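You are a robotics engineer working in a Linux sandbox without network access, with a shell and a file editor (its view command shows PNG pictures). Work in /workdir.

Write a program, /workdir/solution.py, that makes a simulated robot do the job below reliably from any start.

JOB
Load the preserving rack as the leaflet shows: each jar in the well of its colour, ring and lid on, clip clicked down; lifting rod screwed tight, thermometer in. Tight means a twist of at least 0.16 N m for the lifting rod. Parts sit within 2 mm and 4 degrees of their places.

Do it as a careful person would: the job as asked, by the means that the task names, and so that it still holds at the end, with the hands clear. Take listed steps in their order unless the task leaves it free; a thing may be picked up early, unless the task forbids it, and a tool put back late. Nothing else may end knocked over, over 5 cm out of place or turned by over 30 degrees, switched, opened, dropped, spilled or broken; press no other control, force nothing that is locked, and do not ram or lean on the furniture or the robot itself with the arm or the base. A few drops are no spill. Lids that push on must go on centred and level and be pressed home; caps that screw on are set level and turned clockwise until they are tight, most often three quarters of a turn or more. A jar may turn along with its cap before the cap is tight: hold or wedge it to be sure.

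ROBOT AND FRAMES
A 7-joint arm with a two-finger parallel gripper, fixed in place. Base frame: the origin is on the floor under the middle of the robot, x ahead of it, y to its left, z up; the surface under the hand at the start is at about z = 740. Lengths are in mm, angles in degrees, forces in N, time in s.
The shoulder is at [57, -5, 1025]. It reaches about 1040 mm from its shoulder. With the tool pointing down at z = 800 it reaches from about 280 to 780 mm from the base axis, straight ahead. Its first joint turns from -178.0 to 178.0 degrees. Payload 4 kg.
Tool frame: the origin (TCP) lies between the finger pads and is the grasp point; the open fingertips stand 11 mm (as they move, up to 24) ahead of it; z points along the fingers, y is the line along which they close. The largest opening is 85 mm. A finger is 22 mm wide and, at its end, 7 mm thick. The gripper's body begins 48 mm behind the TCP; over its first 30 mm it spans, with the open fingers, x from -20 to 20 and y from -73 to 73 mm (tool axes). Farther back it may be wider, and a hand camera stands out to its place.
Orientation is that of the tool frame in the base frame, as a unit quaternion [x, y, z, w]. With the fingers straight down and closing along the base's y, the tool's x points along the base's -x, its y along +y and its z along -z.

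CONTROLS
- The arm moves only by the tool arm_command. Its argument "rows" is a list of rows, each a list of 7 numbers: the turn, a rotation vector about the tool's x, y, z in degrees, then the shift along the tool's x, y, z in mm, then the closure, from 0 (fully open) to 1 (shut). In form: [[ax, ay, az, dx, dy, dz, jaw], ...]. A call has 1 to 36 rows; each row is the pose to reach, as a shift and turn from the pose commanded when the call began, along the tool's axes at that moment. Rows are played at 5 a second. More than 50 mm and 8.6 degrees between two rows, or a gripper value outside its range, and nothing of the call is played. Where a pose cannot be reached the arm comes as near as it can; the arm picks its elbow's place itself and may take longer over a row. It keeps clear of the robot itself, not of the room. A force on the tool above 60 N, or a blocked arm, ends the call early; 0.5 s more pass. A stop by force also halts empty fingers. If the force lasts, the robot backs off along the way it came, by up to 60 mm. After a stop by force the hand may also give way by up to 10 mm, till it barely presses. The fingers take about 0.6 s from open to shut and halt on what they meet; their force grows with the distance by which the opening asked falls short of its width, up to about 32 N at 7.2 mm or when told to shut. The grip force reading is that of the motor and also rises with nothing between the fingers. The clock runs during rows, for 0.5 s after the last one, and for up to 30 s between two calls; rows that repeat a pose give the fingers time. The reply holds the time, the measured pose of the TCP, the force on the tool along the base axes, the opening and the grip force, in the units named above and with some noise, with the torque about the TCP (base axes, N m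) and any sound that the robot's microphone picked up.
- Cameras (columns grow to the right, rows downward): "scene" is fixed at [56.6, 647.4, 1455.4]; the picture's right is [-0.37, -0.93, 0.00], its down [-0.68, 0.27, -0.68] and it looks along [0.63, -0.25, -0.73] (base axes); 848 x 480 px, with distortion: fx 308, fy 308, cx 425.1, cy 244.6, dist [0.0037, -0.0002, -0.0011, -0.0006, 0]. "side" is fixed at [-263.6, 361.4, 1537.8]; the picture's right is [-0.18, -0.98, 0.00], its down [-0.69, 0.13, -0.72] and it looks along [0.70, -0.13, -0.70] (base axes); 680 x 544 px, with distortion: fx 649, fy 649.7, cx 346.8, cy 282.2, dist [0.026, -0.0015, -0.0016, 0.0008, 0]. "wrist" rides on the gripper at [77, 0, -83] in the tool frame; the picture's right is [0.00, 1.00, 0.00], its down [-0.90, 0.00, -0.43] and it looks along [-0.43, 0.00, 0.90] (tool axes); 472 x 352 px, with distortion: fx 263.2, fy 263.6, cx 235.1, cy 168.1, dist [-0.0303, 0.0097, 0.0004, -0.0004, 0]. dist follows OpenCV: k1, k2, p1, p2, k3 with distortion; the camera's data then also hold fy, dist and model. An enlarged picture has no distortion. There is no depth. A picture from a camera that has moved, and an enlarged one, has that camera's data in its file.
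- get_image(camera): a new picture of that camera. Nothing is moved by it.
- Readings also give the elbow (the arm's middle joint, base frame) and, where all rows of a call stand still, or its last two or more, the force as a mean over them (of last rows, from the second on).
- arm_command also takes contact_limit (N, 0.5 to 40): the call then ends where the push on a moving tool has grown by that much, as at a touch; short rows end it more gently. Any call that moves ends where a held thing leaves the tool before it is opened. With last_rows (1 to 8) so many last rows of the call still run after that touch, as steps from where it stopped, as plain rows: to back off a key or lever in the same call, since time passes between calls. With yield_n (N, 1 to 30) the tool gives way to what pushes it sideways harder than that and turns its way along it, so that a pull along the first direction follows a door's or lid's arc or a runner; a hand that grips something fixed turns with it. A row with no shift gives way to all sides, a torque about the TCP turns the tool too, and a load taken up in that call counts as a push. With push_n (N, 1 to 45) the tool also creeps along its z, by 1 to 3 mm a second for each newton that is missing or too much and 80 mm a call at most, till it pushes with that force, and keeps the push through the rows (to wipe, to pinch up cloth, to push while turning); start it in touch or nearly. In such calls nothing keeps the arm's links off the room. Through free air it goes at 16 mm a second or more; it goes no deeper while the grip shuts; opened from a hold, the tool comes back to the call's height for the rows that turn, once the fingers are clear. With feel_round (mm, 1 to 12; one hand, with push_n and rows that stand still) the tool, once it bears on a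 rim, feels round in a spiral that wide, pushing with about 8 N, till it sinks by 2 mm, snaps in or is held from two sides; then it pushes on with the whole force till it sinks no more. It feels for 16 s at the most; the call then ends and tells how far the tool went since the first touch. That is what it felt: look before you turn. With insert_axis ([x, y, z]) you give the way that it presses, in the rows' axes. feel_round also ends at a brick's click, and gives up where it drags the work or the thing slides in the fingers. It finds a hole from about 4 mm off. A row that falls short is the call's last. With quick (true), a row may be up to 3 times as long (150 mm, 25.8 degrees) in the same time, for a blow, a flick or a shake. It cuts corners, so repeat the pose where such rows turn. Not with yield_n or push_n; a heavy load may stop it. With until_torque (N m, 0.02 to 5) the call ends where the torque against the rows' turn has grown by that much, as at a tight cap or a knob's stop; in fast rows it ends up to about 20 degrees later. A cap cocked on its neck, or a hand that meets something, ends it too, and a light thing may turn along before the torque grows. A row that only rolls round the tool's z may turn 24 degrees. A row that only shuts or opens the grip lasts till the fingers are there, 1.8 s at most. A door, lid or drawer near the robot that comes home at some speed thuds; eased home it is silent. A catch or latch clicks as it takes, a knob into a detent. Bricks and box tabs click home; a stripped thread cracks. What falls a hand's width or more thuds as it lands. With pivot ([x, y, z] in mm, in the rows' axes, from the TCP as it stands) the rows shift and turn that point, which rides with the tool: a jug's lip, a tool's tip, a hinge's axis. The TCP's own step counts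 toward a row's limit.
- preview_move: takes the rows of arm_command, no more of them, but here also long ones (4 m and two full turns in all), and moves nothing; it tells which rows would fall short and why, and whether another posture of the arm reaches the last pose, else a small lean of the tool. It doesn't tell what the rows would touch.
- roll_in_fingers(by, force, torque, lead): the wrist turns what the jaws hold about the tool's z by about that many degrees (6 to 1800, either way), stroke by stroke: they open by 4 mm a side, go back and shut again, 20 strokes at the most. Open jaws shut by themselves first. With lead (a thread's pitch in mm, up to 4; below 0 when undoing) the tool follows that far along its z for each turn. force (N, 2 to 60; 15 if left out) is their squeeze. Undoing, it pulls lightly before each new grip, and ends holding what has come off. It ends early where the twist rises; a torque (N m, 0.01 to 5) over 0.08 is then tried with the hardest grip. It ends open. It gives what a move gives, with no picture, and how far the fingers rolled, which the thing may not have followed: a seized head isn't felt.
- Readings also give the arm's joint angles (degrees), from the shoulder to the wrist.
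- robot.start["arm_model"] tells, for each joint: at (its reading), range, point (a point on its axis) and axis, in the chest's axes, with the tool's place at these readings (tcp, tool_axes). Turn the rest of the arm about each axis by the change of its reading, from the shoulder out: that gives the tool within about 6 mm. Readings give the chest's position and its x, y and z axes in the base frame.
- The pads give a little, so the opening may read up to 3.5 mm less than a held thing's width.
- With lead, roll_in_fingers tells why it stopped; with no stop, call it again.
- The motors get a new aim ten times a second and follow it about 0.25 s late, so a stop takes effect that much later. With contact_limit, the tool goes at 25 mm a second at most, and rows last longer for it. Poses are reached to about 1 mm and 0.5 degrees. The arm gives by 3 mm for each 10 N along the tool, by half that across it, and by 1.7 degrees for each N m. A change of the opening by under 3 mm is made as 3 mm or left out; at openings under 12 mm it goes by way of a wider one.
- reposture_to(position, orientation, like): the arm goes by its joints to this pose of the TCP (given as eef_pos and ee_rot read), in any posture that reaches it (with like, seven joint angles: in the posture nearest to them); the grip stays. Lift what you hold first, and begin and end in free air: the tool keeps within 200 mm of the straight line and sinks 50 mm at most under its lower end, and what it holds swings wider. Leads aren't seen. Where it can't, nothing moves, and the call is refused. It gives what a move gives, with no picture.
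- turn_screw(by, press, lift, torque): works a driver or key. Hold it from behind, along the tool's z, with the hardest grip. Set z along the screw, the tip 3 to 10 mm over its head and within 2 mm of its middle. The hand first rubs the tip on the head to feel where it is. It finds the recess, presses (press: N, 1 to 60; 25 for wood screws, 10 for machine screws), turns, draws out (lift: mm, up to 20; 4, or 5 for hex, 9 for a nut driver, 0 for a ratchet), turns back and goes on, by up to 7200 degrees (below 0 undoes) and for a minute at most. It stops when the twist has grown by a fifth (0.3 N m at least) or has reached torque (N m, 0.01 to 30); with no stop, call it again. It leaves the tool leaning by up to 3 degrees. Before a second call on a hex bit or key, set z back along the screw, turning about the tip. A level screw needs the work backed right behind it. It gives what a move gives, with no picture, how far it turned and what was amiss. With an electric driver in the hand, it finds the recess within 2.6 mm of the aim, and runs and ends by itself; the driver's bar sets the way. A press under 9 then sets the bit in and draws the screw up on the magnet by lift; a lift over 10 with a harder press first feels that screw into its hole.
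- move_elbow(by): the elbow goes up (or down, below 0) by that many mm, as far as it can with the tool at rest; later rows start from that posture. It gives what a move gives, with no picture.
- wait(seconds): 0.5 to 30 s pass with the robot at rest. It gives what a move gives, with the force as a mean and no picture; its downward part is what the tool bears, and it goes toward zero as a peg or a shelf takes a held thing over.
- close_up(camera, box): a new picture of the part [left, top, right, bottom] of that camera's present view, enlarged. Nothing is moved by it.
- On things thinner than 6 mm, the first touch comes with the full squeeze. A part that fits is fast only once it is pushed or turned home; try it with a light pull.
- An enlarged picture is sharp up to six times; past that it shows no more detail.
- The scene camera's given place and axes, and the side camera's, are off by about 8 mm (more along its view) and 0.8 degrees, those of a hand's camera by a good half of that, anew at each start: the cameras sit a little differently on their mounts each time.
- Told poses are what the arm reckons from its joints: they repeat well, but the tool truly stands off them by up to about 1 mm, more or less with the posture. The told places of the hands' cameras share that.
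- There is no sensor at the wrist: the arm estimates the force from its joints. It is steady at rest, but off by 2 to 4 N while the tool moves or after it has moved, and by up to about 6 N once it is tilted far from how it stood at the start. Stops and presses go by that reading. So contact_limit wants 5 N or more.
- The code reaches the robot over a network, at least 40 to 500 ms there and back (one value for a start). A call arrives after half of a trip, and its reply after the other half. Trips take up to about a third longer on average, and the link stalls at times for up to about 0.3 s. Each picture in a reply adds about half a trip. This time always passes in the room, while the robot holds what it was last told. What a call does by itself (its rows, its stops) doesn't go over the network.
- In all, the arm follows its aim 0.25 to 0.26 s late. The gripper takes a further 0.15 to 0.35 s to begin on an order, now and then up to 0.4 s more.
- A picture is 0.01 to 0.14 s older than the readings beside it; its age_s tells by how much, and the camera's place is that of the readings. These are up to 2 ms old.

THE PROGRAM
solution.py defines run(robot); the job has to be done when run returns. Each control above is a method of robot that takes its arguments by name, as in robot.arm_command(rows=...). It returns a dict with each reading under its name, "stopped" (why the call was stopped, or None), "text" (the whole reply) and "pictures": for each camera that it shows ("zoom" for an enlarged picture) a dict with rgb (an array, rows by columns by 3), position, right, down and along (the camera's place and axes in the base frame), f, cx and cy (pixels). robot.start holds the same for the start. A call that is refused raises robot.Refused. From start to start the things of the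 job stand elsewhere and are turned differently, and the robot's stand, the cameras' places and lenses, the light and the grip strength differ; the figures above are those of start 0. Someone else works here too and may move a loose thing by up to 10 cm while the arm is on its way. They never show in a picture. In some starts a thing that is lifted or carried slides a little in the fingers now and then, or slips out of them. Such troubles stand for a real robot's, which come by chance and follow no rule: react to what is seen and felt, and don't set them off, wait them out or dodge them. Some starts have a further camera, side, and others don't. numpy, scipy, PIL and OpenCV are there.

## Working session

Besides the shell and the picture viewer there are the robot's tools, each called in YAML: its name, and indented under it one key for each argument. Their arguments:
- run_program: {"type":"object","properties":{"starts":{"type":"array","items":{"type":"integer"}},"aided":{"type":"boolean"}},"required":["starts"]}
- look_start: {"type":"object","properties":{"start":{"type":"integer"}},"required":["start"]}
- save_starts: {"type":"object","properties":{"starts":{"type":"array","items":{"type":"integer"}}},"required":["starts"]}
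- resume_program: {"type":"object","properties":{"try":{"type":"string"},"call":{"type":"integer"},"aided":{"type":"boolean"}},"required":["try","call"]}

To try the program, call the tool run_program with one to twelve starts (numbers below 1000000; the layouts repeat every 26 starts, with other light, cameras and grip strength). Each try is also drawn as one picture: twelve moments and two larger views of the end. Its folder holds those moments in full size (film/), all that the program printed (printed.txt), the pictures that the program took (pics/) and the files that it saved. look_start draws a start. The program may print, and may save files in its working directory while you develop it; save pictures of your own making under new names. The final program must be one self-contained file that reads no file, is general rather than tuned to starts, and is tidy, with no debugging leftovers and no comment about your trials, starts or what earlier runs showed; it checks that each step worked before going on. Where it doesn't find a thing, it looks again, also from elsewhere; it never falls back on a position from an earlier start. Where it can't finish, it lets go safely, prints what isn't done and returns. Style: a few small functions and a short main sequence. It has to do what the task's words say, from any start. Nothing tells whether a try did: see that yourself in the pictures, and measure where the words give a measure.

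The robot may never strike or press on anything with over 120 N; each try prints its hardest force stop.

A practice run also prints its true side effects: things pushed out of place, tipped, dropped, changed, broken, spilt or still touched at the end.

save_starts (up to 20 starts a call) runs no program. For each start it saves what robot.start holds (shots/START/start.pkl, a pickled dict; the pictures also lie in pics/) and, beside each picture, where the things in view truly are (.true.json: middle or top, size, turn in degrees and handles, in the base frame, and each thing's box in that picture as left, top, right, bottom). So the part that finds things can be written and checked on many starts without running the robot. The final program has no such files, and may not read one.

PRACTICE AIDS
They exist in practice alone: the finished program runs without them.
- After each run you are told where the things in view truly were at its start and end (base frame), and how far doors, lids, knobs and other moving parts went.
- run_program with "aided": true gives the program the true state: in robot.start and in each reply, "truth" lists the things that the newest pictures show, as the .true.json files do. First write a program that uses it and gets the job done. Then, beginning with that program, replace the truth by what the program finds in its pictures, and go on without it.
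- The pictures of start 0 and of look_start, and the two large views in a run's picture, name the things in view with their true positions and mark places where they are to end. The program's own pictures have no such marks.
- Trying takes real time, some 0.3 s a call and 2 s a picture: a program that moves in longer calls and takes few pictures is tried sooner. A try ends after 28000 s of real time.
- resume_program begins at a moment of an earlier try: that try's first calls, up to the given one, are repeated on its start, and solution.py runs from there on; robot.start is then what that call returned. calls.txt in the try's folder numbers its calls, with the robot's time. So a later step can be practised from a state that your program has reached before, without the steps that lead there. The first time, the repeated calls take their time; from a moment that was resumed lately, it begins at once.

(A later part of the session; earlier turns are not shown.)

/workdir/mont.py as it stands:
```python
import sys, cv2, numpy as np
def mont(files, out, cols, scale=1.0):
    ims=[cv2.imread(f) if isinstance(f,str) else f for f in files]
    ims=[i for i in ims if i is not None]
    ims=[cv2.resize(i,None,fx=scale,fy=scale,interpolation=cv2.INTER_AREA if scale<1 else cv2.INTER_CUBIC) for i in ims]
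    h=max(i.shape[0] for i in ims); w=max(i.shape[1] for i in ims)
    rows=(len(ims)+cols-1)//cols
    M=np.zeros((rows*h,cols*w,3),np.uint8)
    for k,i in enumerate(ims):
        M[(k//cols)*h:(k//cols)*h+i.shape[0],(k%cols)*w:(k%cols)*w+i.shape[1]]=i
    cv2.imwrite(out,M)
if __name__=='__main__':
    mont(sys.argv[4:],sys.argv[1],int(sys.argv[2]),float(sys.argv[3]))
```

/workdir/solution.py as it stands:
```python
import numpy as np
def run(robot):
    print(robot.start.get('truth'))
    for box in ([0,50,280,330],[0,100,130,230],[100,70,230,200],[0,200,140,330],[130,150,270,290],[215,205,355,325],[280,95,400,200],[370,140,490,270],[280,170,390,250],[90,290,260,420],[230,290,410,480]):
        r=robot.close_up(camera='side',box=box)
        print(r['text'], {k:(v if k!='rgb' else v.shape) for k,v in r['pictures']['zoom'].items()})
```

View /workdir/tmp/m.png

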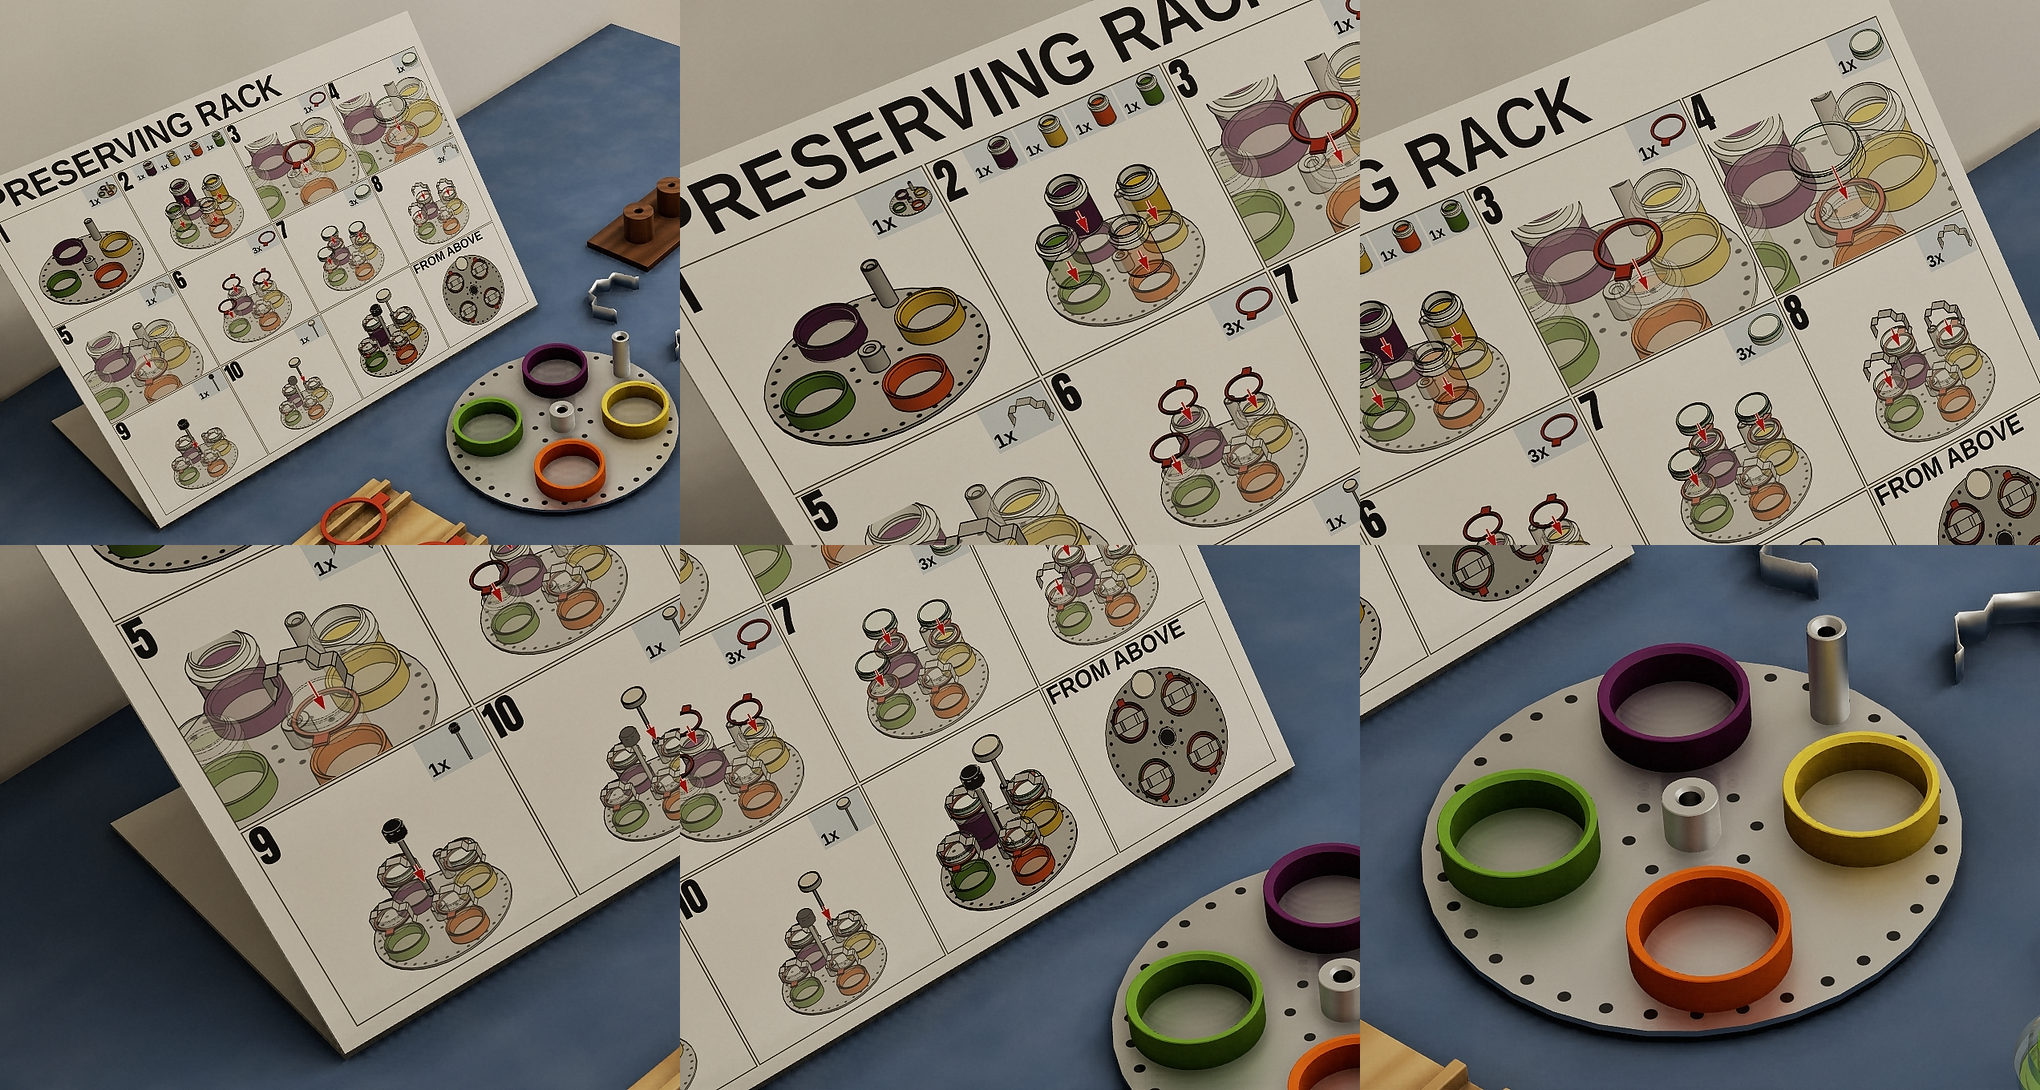

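View /workdir/tmp/m2.png

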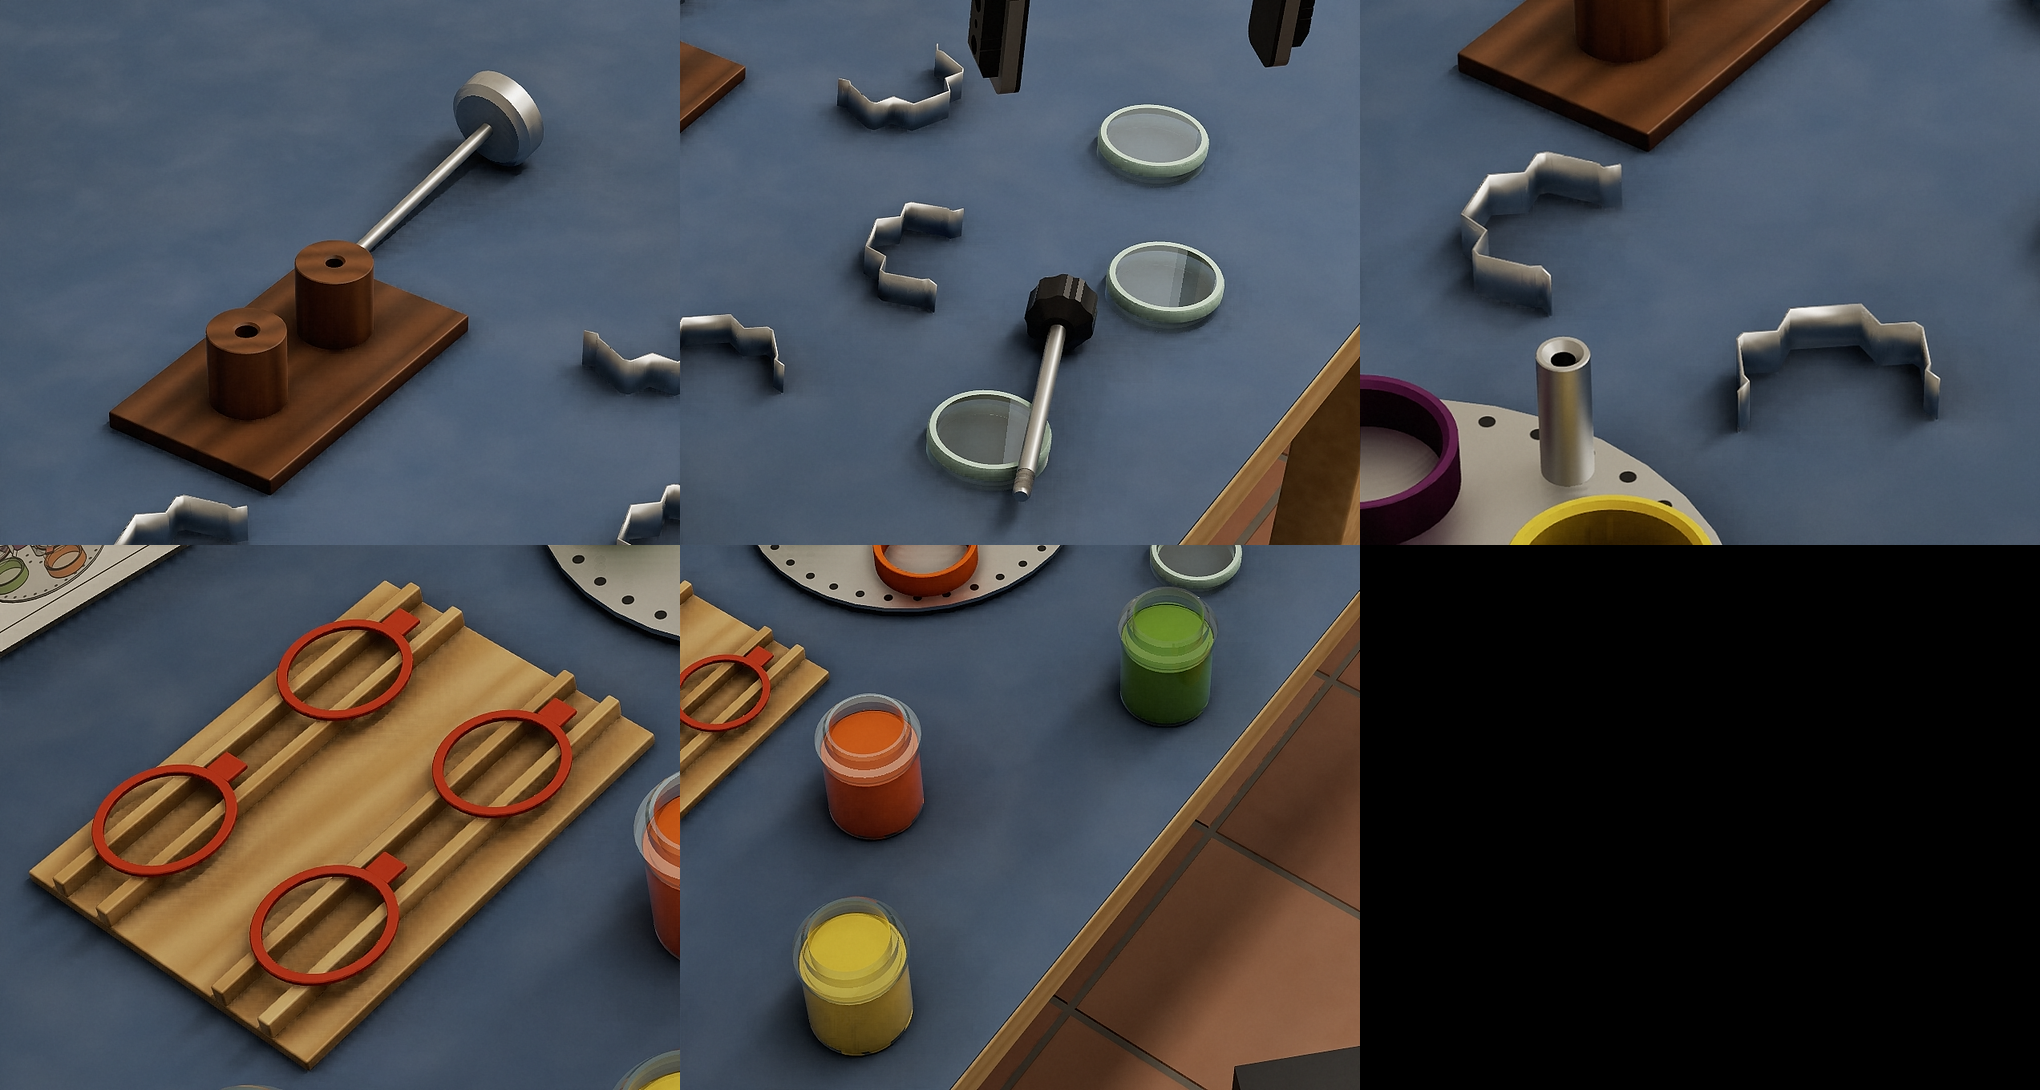

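View /workdir/runs/003_start0/film.png

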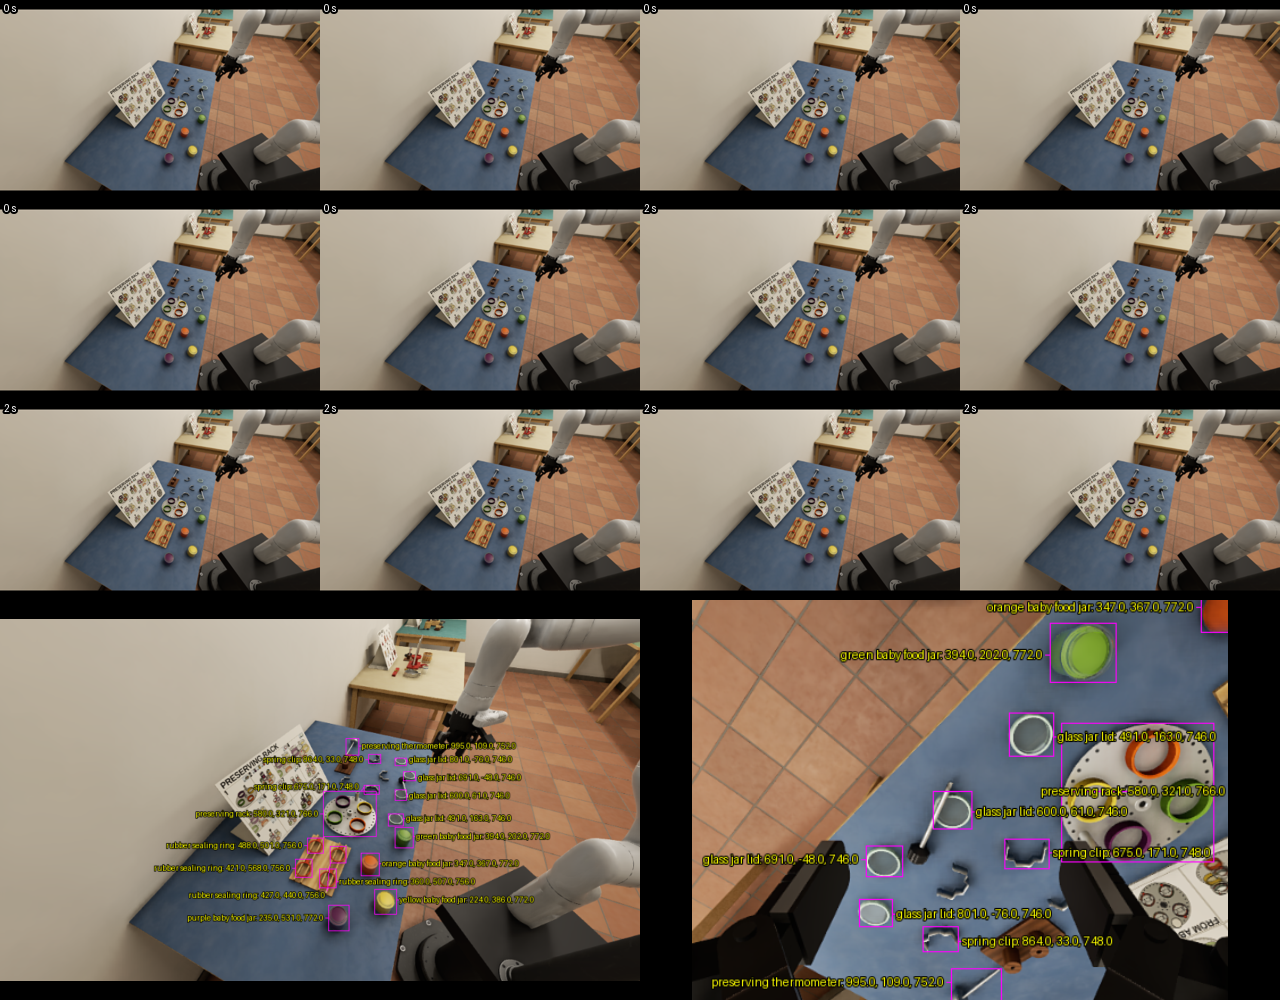

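```bash
cd /workdir; cat > xlib.py <<'E'
import numpy as np, time, pickle
from scipy.spatial.transform import Rotation as Rot
def U(v):
    v=np.asarray(v,float); return v/np.linalg.norm(v)
def Rz(a): return Rot.from_euler('z',a,degrees=True).as_matrix()
def Ry(a): return Rot.from_euler('y',a,degrees=True).as_matrix()
def Rx(a): return Rot.from_euler('x',a,degrees=True).as_matrix()
DOWN=np.diag([-1.,1,-1])
CAM=np.array([77.,0,-83]); CAL=U([-0.4308,0,0.9025])
class X:
    def __init__(s,robot):
        s.r=robot; s.last=robot.start; s.jaw=0.0; s.sync(); s.log=[]
    def sync(s):
        s.p=np.array(s.last['eef_pos'],float); s.R=Rot.from_quat(s.last['ee_rot']).as_matrix()
    def go(s,p=None,R=None,jaw=None,step=45,hold=0,**kw):
        p=s.p if p is None else np.array(p,float); R=s.R if R is None else R
        if jaw is not None: s.jaw=jaw
        d=s.R.T@(p-s.p); rv=np.degrees(Rot.from_matrix(s.R.T@R).as_rotvec())
        n=int(max(1,np.ceil(np.linalg.norm(d)/step),np.ceil(np.linalg.norm(rv)/8)))
        rows=[[*(rv*k/n),*(d*k/n),s.jaw] for k in range(1,n+1)]; rows+= [rows[-1]]*hold
        t=time.time()
        s.last=s.r.arm_command(rows=[[float(x) for x in r] for r in rows],**kw)
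        s.p,s.R=p,R
        e=np.array(s.last['eef_pos'])-p
        er=np.degrees(Rot.from_matrix(R.T@Rot.from_quat(s.last['ee_rot']).as_matrix()).as_rotvec())
        print('go',p.round(1),'err',e.round(1),er.round(2),'stop',s.last['stopped'],'F',s.last['force'],'w',s.last['width'],s.last['gripper_force'],'q',s.last['joint angles'],'t %.1f'%(time.time()-t),list(s.last.get('pictures',{})))
        if s.last['stopped']: print(s.last['text']); s.sync()
        return s.last
    def re(s,p,R,like=None):
        kw={} if like is None else {'like':[float(a) for a in like]}
        s.last=s.r.reposture_to(position=[float(a) for a in p],orientation=[float(a) for a in Rot.from_matrix(R).as_quat()],**kw)
        s.p=np.array(p,float); s.R=R
        print('re',s.p.round(1),'err',(np.array(s.last['eef_pos'])-p).round(1),s.last['stopped'],s.last['joint angles'])
    def viewpose(s,target,dist,yaw,tilt):
        "camera looks at target; tilt of the camera axis from vertical (toward heading yaw)"
        R=Rz(yaw)@Ry(-(tilt-25.5))@DOWN
        c=np.array(target,float)-R@CAL*dist
        return c-R@CAM,R
    def zoom(s,target,rad,cam='wrist',name=None):
        if cam=='wrist':
            R=Rot.from_quat(s.last['ee_rot']).as_matrix(); p=np.array(s.last['eef_pos'])
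            q=R.T@(np.array(target)-p)-CAM
            x,y,z=q[1],q@np.array([-.9025,0,-.4308]),q@CAL
            c=s.r.start['pictures']['wrist'] if 'wrist' in s.r.start.get('pictures',{}) else dict(f=263,cx=235,cy=168)
        else:
            c=s.r.start['pictures'][cam]; q=np.array(target)-c['position']; x,y,z=q@c['right'],q@c['down'],q@c['along']
        u,v,h=c['cx']+c['f']*x/z,c['cy']+c['f']*y/z,c['f']*rad/z
        r=s.r.close_up(camera=cam,box=[int(u-h),int(v-h),int(u+h),int(v+h)])
        z=dict(r['pictures']['zoom']); z['p']=s.last['eef_pos']; z['q']=s.last['ee_rot']; z['name']=name; z['j']=s.last['joint angles']
        s.log.append(z)
        return z
    def dump(s): pickle.dump(s.log,open('log.pkl','wb'))
E
cat xlib.py > solution.py; cat >> solution.py <<'E'
def run(robot):
    x=X(robot)
    r=x.go([466,72,1000]); print(r['text']); print([k for k in r])
    x.zoom([466,72,1100],160,'side'); x.zoom([466,72,1100],160,'scene')
    x.go(R=Rz(90)@DOWN); x.zoom([466,72,1100],160,'side')
    p,R=x.viewpose([580,321,745],260,45,15); x.go(p,R); x.zoom([580,321,745],110,name='rack')
    p,R=x.viewpose([690,430,830],300,45,50); x.go(p,R); r=robot.get_image(camera='wrist'); print(r['text'])
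    for b in ([0,0,236,176],[236,0,472,176],[0,120,236,296],[236,120,472,296]): robot.close_up(camera='wrist',box=b)
    p,R=x.viewpose([675,171,756],200,10,0); x.go(p,R); x.zoom([675,171,756],40,name='clip')
    print(robot.preview_move(rows=[[0,0,0,-400,0,0,0]])['text'])
    x.dump()
E
```

```text
(no output)
```

run_program:
  starts: [0]

```text
start 0: the program crashed; ended at 1 s after 2 calls; force stops 0; side effects: none; picture: runs/004_start0/film.png
truly, at the start (base frame, mm): preserving rack middle [580.0, 321.0, 766.0], turned -135.0 degrees; green baby food jar middle [394.0, 202.0, 772.0], turned -27.0 degrees; rubber sealing ring middle [360.0, 507.0, 756.0], turned 45.0 degrees; glass jar lid middle [801.0, -76.0, 746.0], turned -119.0 degrees; orange baby food jar middle [347.0, 367.0, 772.0], turned -107.0 degrees; rubber sealing ring middle [427.0, 440.0, 756.0], turned 45.0 degrees; glass jar lid middle [491.0, 163.0, 746.0], turned 41.0 degrees; yellow baby food jar middle [224.0, 386.0, 772.0], turned -76.0 degrees; rubber sealing ring middle [421.0, 568.0, 756.0], turned 45.0 degrees; glass jar lid middle [600.0, 61.0, 746.0], turned 22.0 degrees; purple baby food jar middle [235.0, 531.0, 772.0], turned 174.0 degrees; rubber sealing ring middle [488.0, 501.0, 756.0], turned 45.0 degrees; glass jar lid middle [691.0, -48.0, 746.0], turned -134.0 degrees; preserving thermometer middle [995.0, 109.0, 752.0], turned 42.0 degrees; spring clip middle [864.0, 33.0, 748.0], turned -69.0 degrees; spring clip middle [675.0, 171.0, 748.0], turned 86.0 degrees
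truly, at the end (base frame, mm): preserving rack middle [580.0, 321.0, 766.0], turned -135.0 degrees; green baby food jar middle [394.0, 202.0, 772.0], turned -27.0 degrees; rubber sealing ring middle [360.0, 507.0, 756.0], turned 45.0 degrees; glass jar lid middle [801.0, -76.0, 746.0], turned -119.0 degrees; orange baby food jar middle [347.0, 367.0, 772.0], turned -107.0 degrees; rubber sealing ring middle [427.0, 440.0, 756.0], turned 45.0 degrees; glass jar lid middle [491.0, 163.0, 746.0], turned 41.0 degrees; yellow baby food jar middle [224.0, 386.0, 772.0], turned -76.0 degrees; rubber sealing ring middle [421.0, 568.0, 756.0], turned 45.0 degrees; glass jar lid middle [600.0, 61.0, 746.0], turned 22.0 degrees; purple baby food jar middle [235.0, 531.0, 772.0], turned 174.0 degrees; rubber sealing ring middle [488.0, 501.0, 756.0], turned 45.0 degrees; glass jar lid middle [691.0, -48.0, 746.0], turned -134.0 degrees; preserving thermometer middle [995.0, 109.0, 752.0], turned 42.0 degrees; spring clip middle [864.0, 33.0, 748.0], turned -69.0 degrees; spring clip middle [675.0, 171.0, 748.0], turned 86.0 degrees
go [ 466.   72. 1000.] err [ 0.  -0.2  0.1] [0. 0. 0.] stop None F [-0.3, 0.7, 1.1] w 85.2 0.1 q [-30.7, 28.2, -61.1, 94.0, 25.6, 73.1, 144.8] t 0.4 []
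time_s: 1.3
eef_pos: [466.0, 71.8, 1000.1]
ee_rot: [0.0, 1.0, 0.0, 0.0]
force: [-0.3, 0.7, 1.1]
moment: [-0.12, -0.09, 0.06]
width: 85.2
gripper_force: 0.1
joint angles: [-30.7, 28.2, -61.1, 94.0, 25.6, 73.1, 144.8]
elbow: [222.1, -107.0, 1398.3]
joints allow a turn about the tool's z of: [350.0, -70.0]
chest position: [-0.1, -0.0, 1024.9]
chest axes: [[1.0, 0.0, 0.0], [0.0, 1.0, 0.0], [0.0, 0.0, 1.0]]
['stopped', 'text', 'time_s', 'eef_pos', 'ee_rot', 'force', 'moment', 'width', 'gripper_force', 'joint angles', 'elbow', "joints allow a turn about the tool's z of", 'chest position', 'chest axes', 'pictures']
Traceback (most recent call last):
  File "solution.py", line 56, in run
    x.zoom([466,72,1100],160,'side'); x.zoom([466,72,1100],160,'scene')
    ~~~~~~^^^^^^^^^^^^^^^^^^^^^^^^^^
  File "solution.py", line 48, in zoom
    r=s.r.close_up(camera=cam,box=[int(u-h),int(v-h),int(u+h),int(v+h)])
Refused: -8 is not a number from 0 to 544
```

```bash
cd /workdir; python3 - <<'E'
s=open('xlib.py').read()
s=s.replace("r=s.r.close_up(camera=cam,box=[int(u-h),int(v-h),int(u+h),int(v+h)])","H,W=dict(wrist=(352,472),side=(544,680),scene=(480,848))[cam]\n        r=s.r.close_up(camera=cam,box=[max(0,int(u-h)),max(0,int(v-h)),min(W,int(u+h)),min(H,int(v+h))])")
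open('xlib.py','w').write(s)
t=open('solution.py').read()
open('solution.py','w').write(s+t[t.index('def run(robot)'):])
E
```

```text
(no output)
```

run_program:
  starts: [0]
  aided: true

```text
start 0: the program ran to its end; ended at 12 s after 16 calls; force stops 0; side effects: none; picture: runs/005_start0/film.png
truly, at the start (base frame, mm): preserving rack middle [580.0, 321.0, 766.0], turned -135.0 degrees; green baby food jar middle [394.0, 202.0, 772.0], turned -27.0 degrees; rubber sealing ring middle [360.0, 507.0, 756.0], turned 45.0 degrees; glass jar lid middle [801.0, -76.0, 746.0], turned -119.0 degrees; orange baby food jar middle [347.0, 367.0, 772.0], turned -107.0 degrees; rubber sealing ring middle [427.0, 440.0, 756.0], turned 45.0 degrees; glass jar lid middle [491.0, 163.0, 746.0], turned 41.0 degrees; yellow baby food jar middle [224.0, 386.0, 772.0], turned -76.0 degrees; rubber sealing ring middle [421.0, 568.0, 756.0], turned 45.0 degrees; glass jar lid middle [600.0, 61.0, 746.0], turned 22.0 degrees; purple baby food jar middle [235.0, 531.0, 772.0], turned 174.0 degrees; rubber sealing ring middle [488.0, 501.0, 756.0], turned 45.0 degrees; glass jar lid middle [691.0, -48.0, 746.0], turned -134.0 degrees; preserving thermometer middle [995.0, 109.0, 752.0], turned 42.0 degrees; spring clip middle [864.0, 33.0, 748.0], turned -69.0 degrees; spring clip middle [675.0, 171.0, 748.0], turned 86.0 degrees
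truly, at the end (base frame, mm): preserving rack middle [580.0, 321.0, 766.0], turned -135.0 degrees; green baby food jar middle [394.0, 202.0, 772.0], turned -27.0 degrees; rubber sealing ring middle [360.0, 507.0, 756.0], turned 45.0 degrees; glass jar lid middle [801.0, -76.0, 746.0], turned -119.0 degrees; orange baby food jar middle [347.0, 367.0, 772.0], turned -107.0 degrees; rubber sealing ring middle [427.0, 440.0, 756.0], turned 45.0 degrees; glass jar lid middle [491.0, 163.0, 746.0], turned 41.0 degrees; yellow baby food jar middle [224.0, 386.0, 772.0], turned -76.0 degrees; rubber sealing ring middle [421.0, 568.0, 756.0], turned 45.0 degrees; glass jar lid middle [600.0, 61.0, 746.0], turned 22.0 degrees; purple baby food jar middle [235.0, 531.0, 772.0], turned 174.0 degrees; rubber sealing ring middle [488.0, 501.0, 756.0], turned 45.0 degrees; glass jar lid middle [691.0, -48.0, 746.0], turned -134.0 degrees; preserving thermometer middle [995.0, 109.0, 752.0], turned 42.0 degrees; spring clip middle [864.0, 33.0, 748.0], turned -69.0 degrees; spring clip middle [675.0, 171.0, 748.0], turned 86.0 degrees
go [ 466.   72. 1000.] err [ 0.  -0.2  0.1] [0. 0. 0.] stop None F [-0.3, 0.7, 1.1] w 85.2 0.1 q [-30.7, 28.2, -61.1, 94.0, 25.6, 73.1, 144.8] t 0.4 []
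time_s: 1.3
eef_pos: [466.0, 71.8, 1000.1]
ee_rot: [0.0, 1.0, 0.0, 0.0]
force: [-0.3, 0.7, 1.1]
moment: [-0.12, -0.09, 0.06]
width: 85.2
gripper_force: 0.1
joint angles: [-30.7, 28.2, -61.1, 94.0, 25.6, 73.1, 144.8]
elbow: [222.1, -107.0, 1398.3]
joints allow a turn about the tool's z of: [350.0, -70.0]
chest position: [-0.1, -0.0, 1024.9]
chest axes: [[1.0, 0.0, 0.0], [0.0, 1.0, 0.0], [0.0, 0.0, 1.0]]
['stopped', 'text', 'time_s', 'eef_pos', 'ee_rot', 'force', 'moment', 'width', 'gripper_force', 'joint angles', 'elbow', "joints allow a turn about the tool's z of", 'chest position', 'chest axes', 'truth', 'pictures']
go [ 466.   72. 1000.] err [-1.4  0.2  0.1] [ 0.24 -0.08 17.41] stop None F [0.6, -0.6, -0.1] w 85.2 0.1 q [-27.6, 72.2, -120.9, 94.5, 67.4, 117.5, 175.2] t 0.7 []
go [575.2 316.2 900.5] err [ 66.  -43.6  -0.5] [-3.19 -0.14 16.83] stop None F [-0.7, -0.4, 0.0] w 85.2 0.0 q [16.7, 75.1, -81.8, 21.6, 74.8, 111.1, 168.9] t 0.5 []
go [601.3 341.3 979.2] err [ 71.9 -52.1   0.6] [ 7.59 -0.21 15.61] stop None F [-1.7, -0.4, -0.6] w 85.2 0.0 q [-6.4, 65.6, -91.6, 70.7, 83.0, 80.0, 141.2] t 0.4 []
taken
go [708.2 176.9 847.9] err [  0.8 -16.7  41.4] [ -5.05 -16.35   5.1 ] stop None F [0.5, -0.7, 1.3] w 85.2 0.0 q [11.1, 77.4, -81.1, 3.2, 75.2, 110.5, 168.1] t 0.6 []
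would fall short: row 1 (row 1: joint 4 at its end (1 is at the shoulder); short by 399.0 mm and 0.0 degrees; no clear posture reaches the last pose from here)
```

```bash
cd /workdir; python3 mont.py tmp/m.png 3 1 runs/005_start0/pics/00[1-3]_zoom.png; ls runs/005_start0 runs/005_start0/pics | head -30; cat > kin0.py <<'E'
import numpy as np, pickle
from scipy.spatial.transform import Rotation as Rot
def fk(m,q):
    T=np.eye(4); pts=[]
    for i in range(7):
        a=np.array(m['axis'][i]); a/=np.linalg.norm(a); p=np.array(m['point'][i])
        pts.append((T[:3,:3]@p+T[:3,3],T[:3,:3]@a))
        R=Rot.from_rotvec(a*np.radians(q[i]-m['at'][i])).as_matrix()
        A=np.eye(4);A[:3,:3]=R;A[:3,3]=p-R@p;T=T@A
    return T[:3,:3]@m['tcp']+T[:3,3],T[:3,:3]@np.array(m['tool_axes']).T,pts
if __name__=='__main__':
  np.set_printoptions(suppress=True,precision=3)
  for s in (0,1,2,13):
    d=pickle.load(open(f'shots/{s}/start.pkl','rb')); m=d['arm_model']
    p,R,pts=fk(m,np.zeros(7)); print(s,d['chest position'],d['joint angles'],p,R.ravel())
    for a in pts: print('   ',*a)
  d=pickle.load(open(f'shots/0/start.pkl','rb')); m=d['arm_model']
  for q in ([-27.6, 72.2, -120.9, 94.5, 67.4, 117.5, 175.2],[16.7, 75.1, -81.8, 21.6, 74.8, 111.1, 168.9],[11.1, 77.4, -81.1, 3.2, 75.2, 110.5, 168.1]): print(fk(m,q)[0]+d['chest position'])
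E
python3 kin0.py
```

```text
runs/005_start0:
calls.txt
film
film.png
log.pkl
pics
printed.txt
solution.py

runs/005_start0/pics:
000_scene.json
000_scene.png
000_side.json
000_side.png
000_wrist.json
000_wrist.png
002_zoom.json
002_zoom.png
003_zoom.json
003_zoom.png
005_zoom.json
005_zoom.png
008_zoom.json
008_zoom.png
010_wrist.json
010_wrist.png
011_zoom.json
011_zoom.png
012_zoom.json
012_zoom.png
0 [-0.1, -0.0, 1024.9] [-31.4, 26.4, -62.5, 88.7, 23.7, 79.3, 146.9] [  60.146    1.4   1044.647] [-1.  0.  0. -0. -1.  0.  0.  0.  1.]
    [  60.     0.  -128.4] [0. 0. 1.]
    [60.009 -5.385  0.   ] [-0.  1.  0.]
    [ 60.014 -11.76  210.432] [ 0.  0. -1.]
    [ 60.015  -5.416 420.747] [-0.  1. -0.]
    [ 59.992   1.023 629.124] [-0. -0. -1.]
    [ 60.026   1.225 735.147] [-0.  1. -0.]
    [ 60.084   1.424 902.547] [-0. -0. -1.]
1 [0.1, -0.1, 1024.9] [16.8, 8.5, 36.2, 91.1, -5.1, 82.0, -160.2] [  60.104    1.46  1044.651] [-1. -0.  0.  0. -1.  0.  0.  0.  1.]
    [  60.     0.  -128.4] [0. 0. 1.]
    [60.053 -5.345  0.   ] [0. 1. 0.]
    [ 60.    -11.727 210.409] [-0.  0. -1.]
    [ 60.035  -5.373 420.786] [0. 1. 0.]
    [ 60.051   0.994 629.21 ] [-0. -0. -1.]
    [ 60.097   1.233 735.151] [ 0.  1. -0.]
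    [ 60.099   1.426 902.551] [-0. -0. -1.]
2 [0.0, -0.0, 1024.8] [41.1, 24.9, -7.7, 80.4, 3.4, 74.9, 131.0] [  59.847    1.397 1044.624] [-1.  0. -0. -0. -1.  0. -0.  0.  1.]
    [  60.     0.  -128.4] [0. 0. 1.]
    [59.938 -5.39  -0.   ] [-0.  1.  0.]
    [ 59.943 -11.735 210.424] [ 0. -0. -1.]
    [ 59.963  -5.394 420.791] [-0.  1. -0.]
    [ 59.979   0.996 629.171] [-0. -0. -1.]
    [ 59.945   1.128 735.124] [-0.  1. -0.]
    [ 59.897   1.373 902.624] [ 0. -0. -1.]
13 [0.0, -0.1, 1024.9] [58.2, 16.3, -3.6, 83.0, 1.0, 80.6, 118.1] [  59.841    1.434 1044.666] [-1. -0. -0.  0. -1.  0. -0.  0.  1.]
    [  60.     0.  -128.4] [0. 0. 1.]
    [60.042 -5.385  0.   ] [0. 1. 0.]
    [ 60.047 -11.764 210.346] [ 0. -0. -1.]
    [ 59.929  -5.369 420.746] [ 0.  1. -0.]
    [ 59.93    1.003 629.182] [ 0. -0. -1.]
    [ 59.888   1.149 735.165] [ 0.  1. -0.]
    [ 59.841   1.391 902.666] [ 0. -0. -1.]
[ 464.265   72.228 1000.139]
[640.937 272.798 900.137]
[709.166 159.651 889.849]
```

View /workdir/tmp/m.png

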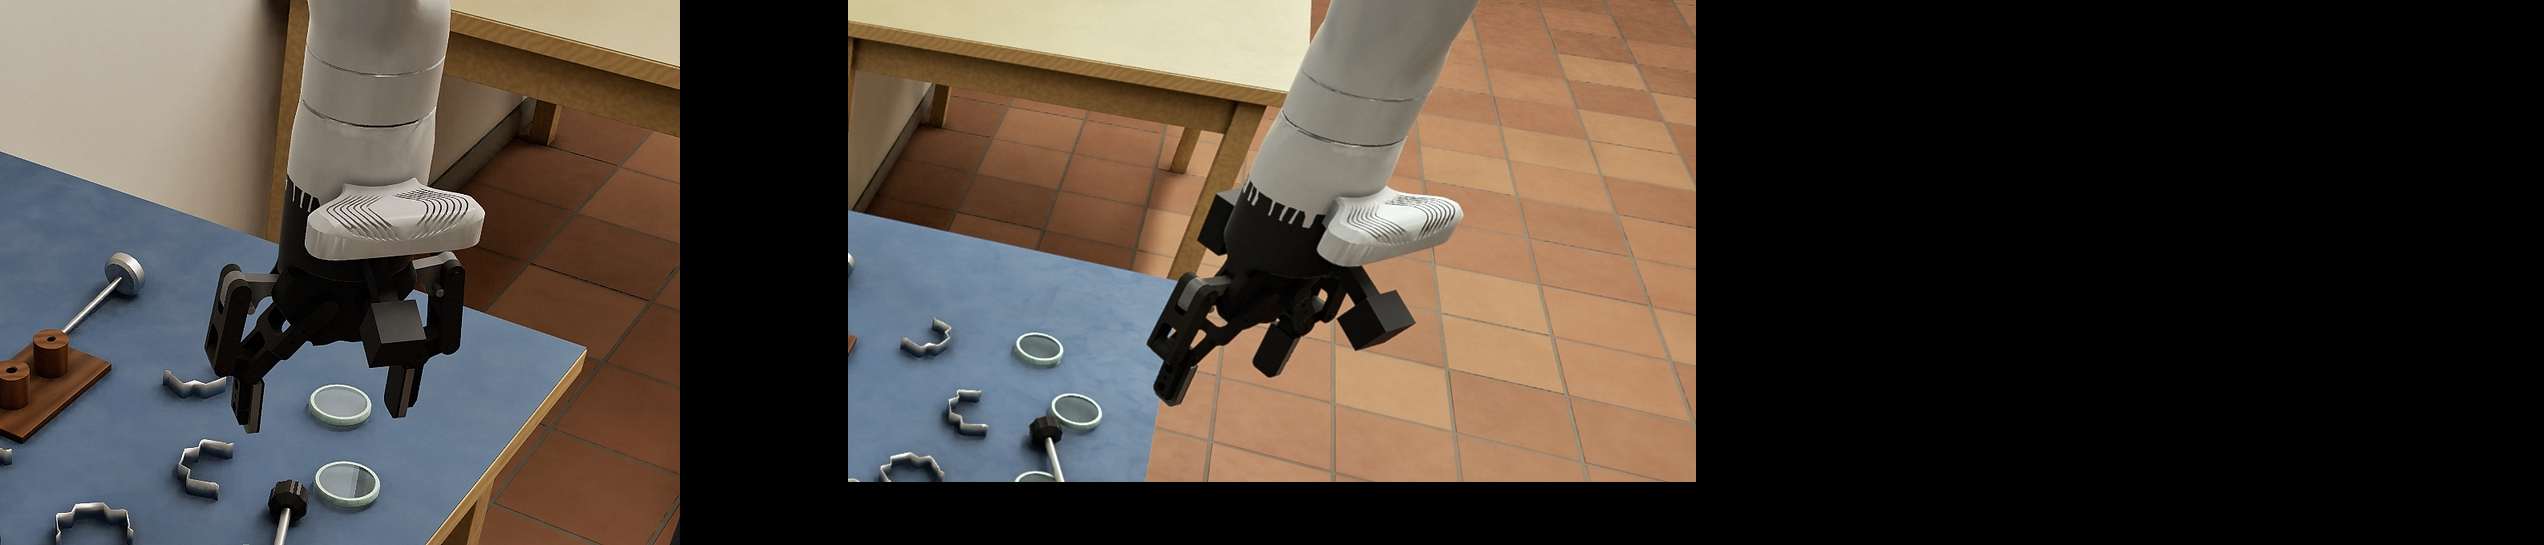

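```bash
cd /workdir; python3 - <<'E'
s=open('xlib.py').read()
s=s.replace("class X:",'''SH=np.array([60.,0,1025]); L1,L2,L3=420.8,314.4,309.5
def ik(p,R,psi=0):
    w=np.array(p)-L3*R[:,2]-SH; d=np.linalg.norm(w)
    c=(d*d-L1*L1-L2*L2)/(2*L1*L2)
    if abs(c)>1: return None
    q4=np.arccos(c); q2=np.arctan2(np.hypot(w[0],w[1]),w[2])-np.arctan2(L2*np.sin(q4),L1+L2*c)
    A=Rot.from_rotvec(w/d*np.radians(psi)).as_matrix()@Rz(np.degrees(np.arctan2(w[1],w[0])))@Ry(np.degrees(q2))
    a=Rot.from_matrix(A).as_euler('ZYZ',degrees=True)
    B=(A@Ry(np.degrees(q4))).T@R@np.diag([-1.,-1,1])
    b=Rot.from_matrix(B).as_euler('ZYZ',degrees=True)
    return np.array([a[0],a[1],-a[2],np.degrees(q4),-b[0],b[1],-b[2]])
class X:''')
s=s.replace("        s.p,s.R=p,R\n","        s.p,s.R=p,R\n        if np.linalg.norm(np.array(s.last['eef_pos'])-p)>5: print(s.last['text'][:300]); s.sync()\n")
s=s.replace("    def zoom(",'''    def look(s,target,dist,yaw,tilt,rad,name=None):
        p,R=s.viewpose(target,dist,yaw,tilt); q=ik(p,R); print(name,'ik',None if q is None else q.round())
        if q is None or abs(q[6])>165 or abs(q[5])>115: print('SKIP'); return
        if abs(q[6]-s.last['joint angles'][6])>150:
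            s.go([s.p[0],s.p[1],max(s.p[2],960)]); s.re([p[0],p[1],max(p[2],960)],R,q)
        s.go(p,R,hold=1); return s.zoom(target,rad,name=name)
    def zoom(''')
open('xlib.py','w').write(s)
E
cat xlib.py > solution.py; cat >> solution.py <<'E'
def run(robot):
    x=X(robot)
    R=Rz(180)@DOWN; p=[480,150,980]; x.re(p,R,ik(p,R))
    c=[580,321,745]
    for yaw,tilt,d in ((210,0,280),(120,5,280),(300,5,280),(210,-25,300),(120,25,300),(290,25,300),(210,0,200)):
        x.look(c,d,yaw,tilt,110,'rack')
    x.look([675,171,756],190,190,0,40,'clip')
    x.look([675,171,748],190,190,-30,40,'clip')
    x.look([491,163,746],170,190,0,35,'lid')
    x.look([491,163,746],220,190,-45,35,'lid')
    x.look([635,20,750],200,190,0,80,'rod')
    x.look([635,20,750],200,110,20,80,'rod')
    x.look([394,202,780],200,200,0,45,'jar')
    x.look([347,367,775],240,120,65,45,'jar')
    x.look([427,440,756],180,225,0,45,'ring')
    x.look([424,504,756],300,225,0,120,'board')
    x.look([424,504,756],300,135,50,120,'board')
    x.look([880,130,770],260,180,-25,80,'stand')
    x.look([880,130,770],260,180,-45,80,'stand')
    x.look([995,109,752],260,180,-40,70,'thermo')
    x.go([520,250,1000],Rz(110)@DOWN)
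    x.look([740,400,800],330,100,30,120,'leaf')
    robot.get_image(camera='wrist')
    x.dump()
E
```

```text
(no output)
```

run_program:
  starts: [0]
  aided: true

```text
start 0: the program ran to its end; ended at 93 s after 43 calls; force stops 0; side effects: none; picture: runs/006_start0/film.png
truly, at the start (base frame, mm): preserving rack middle [580.0, 321.0, 766.0], turned -135.0 degrees; green baby food jar middle [394.0, 202.0, 772.0], turned -27.0 degrees; rubber sealing ring middle [360.0, 507.0, 756.0], turned 45.0 degrees; glass jar lid middle [801.0, -76.0, 746.0], turned -119.0 degrees; orange baby food jar middle [347.0, 367.0, 772.0], turned -107.0 degrees; rubber sealing ring middle [427.0, 440.0, 756.0], turned 45.0 degrees; glass jar lid middle [491.0, 163.0, 746.0], turned 41.0 degrees; yellow baby food jar middle [224.0, 386.0, 772.0], turned -76.0 degrees; rubber sealing ring middle [421.0, 568.0, 756.0], turned 45.0 degrees; glass jar lid middle [600.0, 61.0, 746.0], turned 22.0 degrees; purple baby food jar middle [235.0, 531.0, 772.0], turned 174.0 degrees; rubber sealing ring middle [488.0, 501.0, 756.0], turned 45.0 degrees; glass jar lid middle [691.0, -48.0, 746.0], turned -134.0 degrees; preserving thermometer middle [995.0, 109.0, 752.0], turned 42.0 degrees; spring clip middle [864.0, 33.0, 748.0], turned -69.0 degrees; spring clip middle [675.0, 171.0, 748.0], turned 86.0 degrees
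truly, at the end (base frame, mm): preserving rack middle [580.0, 321.0, 766.0], turned -135.0 degrees; green baby food jar middle [394.0, 202.0, 772.0], turned -27.0 degrees; rubber sealing ring middle [360.0, 507.0, 756.0], turned 45.0 degrees; glass jar lid middle [801.0, -76.0, 746.0], turned -119.0 degrees; orange baby food jar middle [347.0, 367.0, 772.0], turned -107.0 degrees; rubber sealing ring middle [427.0, 440.0, 756.0], turned 45.0 degrees; glass jar lid middle [491.0, 163.0, 746.0], turned 41.0 degrees; yellow baby food jar middle [224.0, 386.0, 772.0], turned -76.0 degrees; rubber sealing ring middle [421.0, 568.0, 756.0], turned 45.0 degrees; glass jar lid middle [600.0, 61.0, 746.0], turned 22.0 degrees; purple baby food jar middle [235.0, 531.0, 772.0], turned 174.0 degrees; rubber sealing ring middle [488.0, 501.0, 756.0], turned 45.0 degrees; glass jar lid middle [691.0, -48.0, 746.0], turned -134.0 degrees; preserving thermometer middle [995.0, 109.0, 752.0], turned 42.0 degrees; spring clip middle [864.0, 33.0, 748.0], turned -69.0 degrees; spring clip middle [675.0, 171.0, 748.0], turned 86.0 degrees
51.  -0. 131. 169.  57. 180.]
SKIP
lid ik [  27.   30.   -0.  134.  139.   11. -155.]
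go [641.8 165.1 960. ] err [-0.3  0.1  0.4] [-0.05  0.01  0.11] stop None F [-0.5, -0.6, -1.9] w 85.2 0.1 q [36.2, 29.8, 28.8, 92.2, -20.6, 36.9, 10.0] t 0.3 []
re [457.8 157.1 960. ] err [-0.1 -0.1  0.3] None [-33.0, 40.3, -92.4, 120.3, 70.8, 62.3, -80.5]
go [457.8 157.1 807.9] err [-0.1  0.5 -0. ] [-0.09 -0.34 -0.13] stop None F [-1.6, 0.6, 1.7] w 85.2 0.1 q [-18.2, 55.4, -69.9, 131.9, 103.2, 58.6, -108.7] t 0.8 []
lid ik [ 66. 100.  -0. 161. 118. 118. 112.]
SKIP
rod ik [ -1.  33.  -0. 112. -25.  11.  35.]
go [601.8  14.1 841.9] err [ 0.3 -0.2 -0.2] [0.08 0.01 0.02] stop None F [0.2, -1.6, -0.6] w 85.2 0.0 q [-42.5, 57.2, -70.5, 110.1, 87.0, 47.3, -59.4] t 0.4 []
rod ik [  5.  45.  -0.  76.   6.  57. -78.]
go [634.9  20.2 847.9] err [-0.   0.4 -0.3] [-0.2  -0.18  0.01] stop None F [-0.6, 0.4, 1.4] w 85.2 0.1 q [-21.9, 59.7, -59.4, 74.7, 56.1, 75.0, -109.6] t 0.6 []
jar ik [ 39.  13.  -0. 142.  82.   8. -99.]
go [362.3 190.5 871.9] err [-0.5  0.2 -0. ] [0.03 0.08 0.17] stop None F [-0.3, -1.2, -0.7] w 85.2 0.0 q [-16.1, 37.9, -79.4, 140.2, 89.4, 50.2, -108.1] t 0.7 []
jar ik [ 14.  39.  -0. 105. -45.  59. -42.]
go [399.7 275.8 861.3] err [0.6 0.1 0.2] [-0.04  0.12  0.06] stop None F [-1.0, -0.4, 1.1] w 85.2 0.0 q [-26.3, 68.2, -76.6, 103.0, 33.1, 51.2, -112.8] t 0.7 []
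ring ik [ 52.  34.  -0. 113.  23.   8. -30.]
go [403.2 416.2 827.9] err [-0.1  0.6  0.8] [0.   0.14 0.02] stop None F [-1.7, -0.6, 1.0] w 85.2 0.1 q [12.2, 56.6, -67.1, 111.5, 92.6, 52.0, -81.3] t 0.8 []
board ik [ 57.  27.   0.  96.  10.  32. -20.]
go [400.2 480.2 947.9] err [-1.1 -0.2  0.3] [0.05 0.04 0.03] stop None F [-1.6, -0.2, -0.7] w 85.2 0.1 q [17.3, 50.5, -75.6, 94.1, 73.8, 63.4, -64.5] t 0.4 []
board ik [ 31.  52.   0.  55. -24.  80. -70.]
go [512.7 415.3 905.2] err [ 0.6 -0.   0. ] [0.03 0.01 0.25] stop None F [-0.9, 0.5, -1.5] w 85.2 0.1 q [9.6, 67.6, -69.6, 53.4, 36.1, 82.9, -101.7] t 0.7 []
stand ik [  15.   44.   -0.   94.  124.   14. -135.]
go [785.3 130.  893.5] err [ 0.2 -0.7  0.5] [-0.05 -0.19 -0.15] stop None F [0.0, -1.7, 1.4] w 85.2 0.0 q [-7.2, 51.2, -37.6, 92.7, 114.1, 34.8, -105.8] t 0.8 []
stand ik [  18.   56.    0.  111.  160.   58. -175.]
SKIP
thermo ik [  12.   60.   -0.   86.  160.   32. -168.]
SKIP
go [ 520.  250. 1000.] err [-0.2 -0.4  0.1] [ 0.09 -0.07  0.21] stop None F [0.6, -0.4, 0.8] w 85.2 0.1 q [1.3, 41.2, -54.8, 71.5, 33.0, 82.9, -122.8] t 0.7 []
leaf ik None
SKIP
```

```bash
cd /workdir; cat > showlog.py <<'E'
import sys,pickle,cv2,numpy as np
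from mont import mont
L=pickle.load(open(sys.argv[1]+'/log.pkl','rb'))
idx=eval(sys.argv[2]) if len(sys.argv)>2 else range(len(L))
ims=[]
for i in idx:
    z=L[i]; im=np.ascontiguousarray(z['rgb'][:,:,::-1]); cv2.putText(im,f"{i} {z['name']}",(3,14),0,.5,(0,255,255),1); ims.append(im)
mont(ims,'tmp/m.png',int(sys.argv[3]) if len(sys.argv)>3 else 4,float(sys.argv[4]) if len(sys.argv)>4 else 1)
print(len(L),ims[0].shape)
E
python3 showlog.py runs/006_start0; grep -E "^re|ik" runs/006_start0/printed.txt | head -12
```

```text
16 (351, 472, 3)
re [480. 150. 980.] err [ 0.2 -0.4  0.3] None [18.1, 22.0, -2.1, 91.5, 1.1, 66.5, -20.4]
rack ik [ 32.  28.  -0. 101.   2.  25.  -4.]
rack ik [  43.   51.   -0.   55.   20.   80. -108.]
rack ik [ 20.  49.   0.  57. -21.  78. 105.]
re [589.3 304.9 960. ] err [-0.2 -0.1 -0.5] None [18.5, 47.8, -3.2, 52.9, -17.8, 83.1, 101.9]
rack ik [  34.   25.    0.  140.  175.   36. -178.]
rack ik [ 27.  47.  -0.  57.   1.  77. -87.]
re [605.3 277.2 960. ] err [ 0.1 -0.1  0. ] None [27.9, 45.6, 2.0, 53.4, -1.0, 80.9, -86.2]
rack ik [36. 48. -0. 53. -0. 78. 74.]
re [562.7 368.5 960. ] err [ 0.5  0.4 -0.2] None [35.3, 47.8, -1.8, 49.2, 1.0, 82.9, 73.3]
rack ik [ 32.  36.  -0. 105.   5.  13.  -7.]
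clip ik [ 17.  39.  -0. 100.  11.  17. -18.]
```

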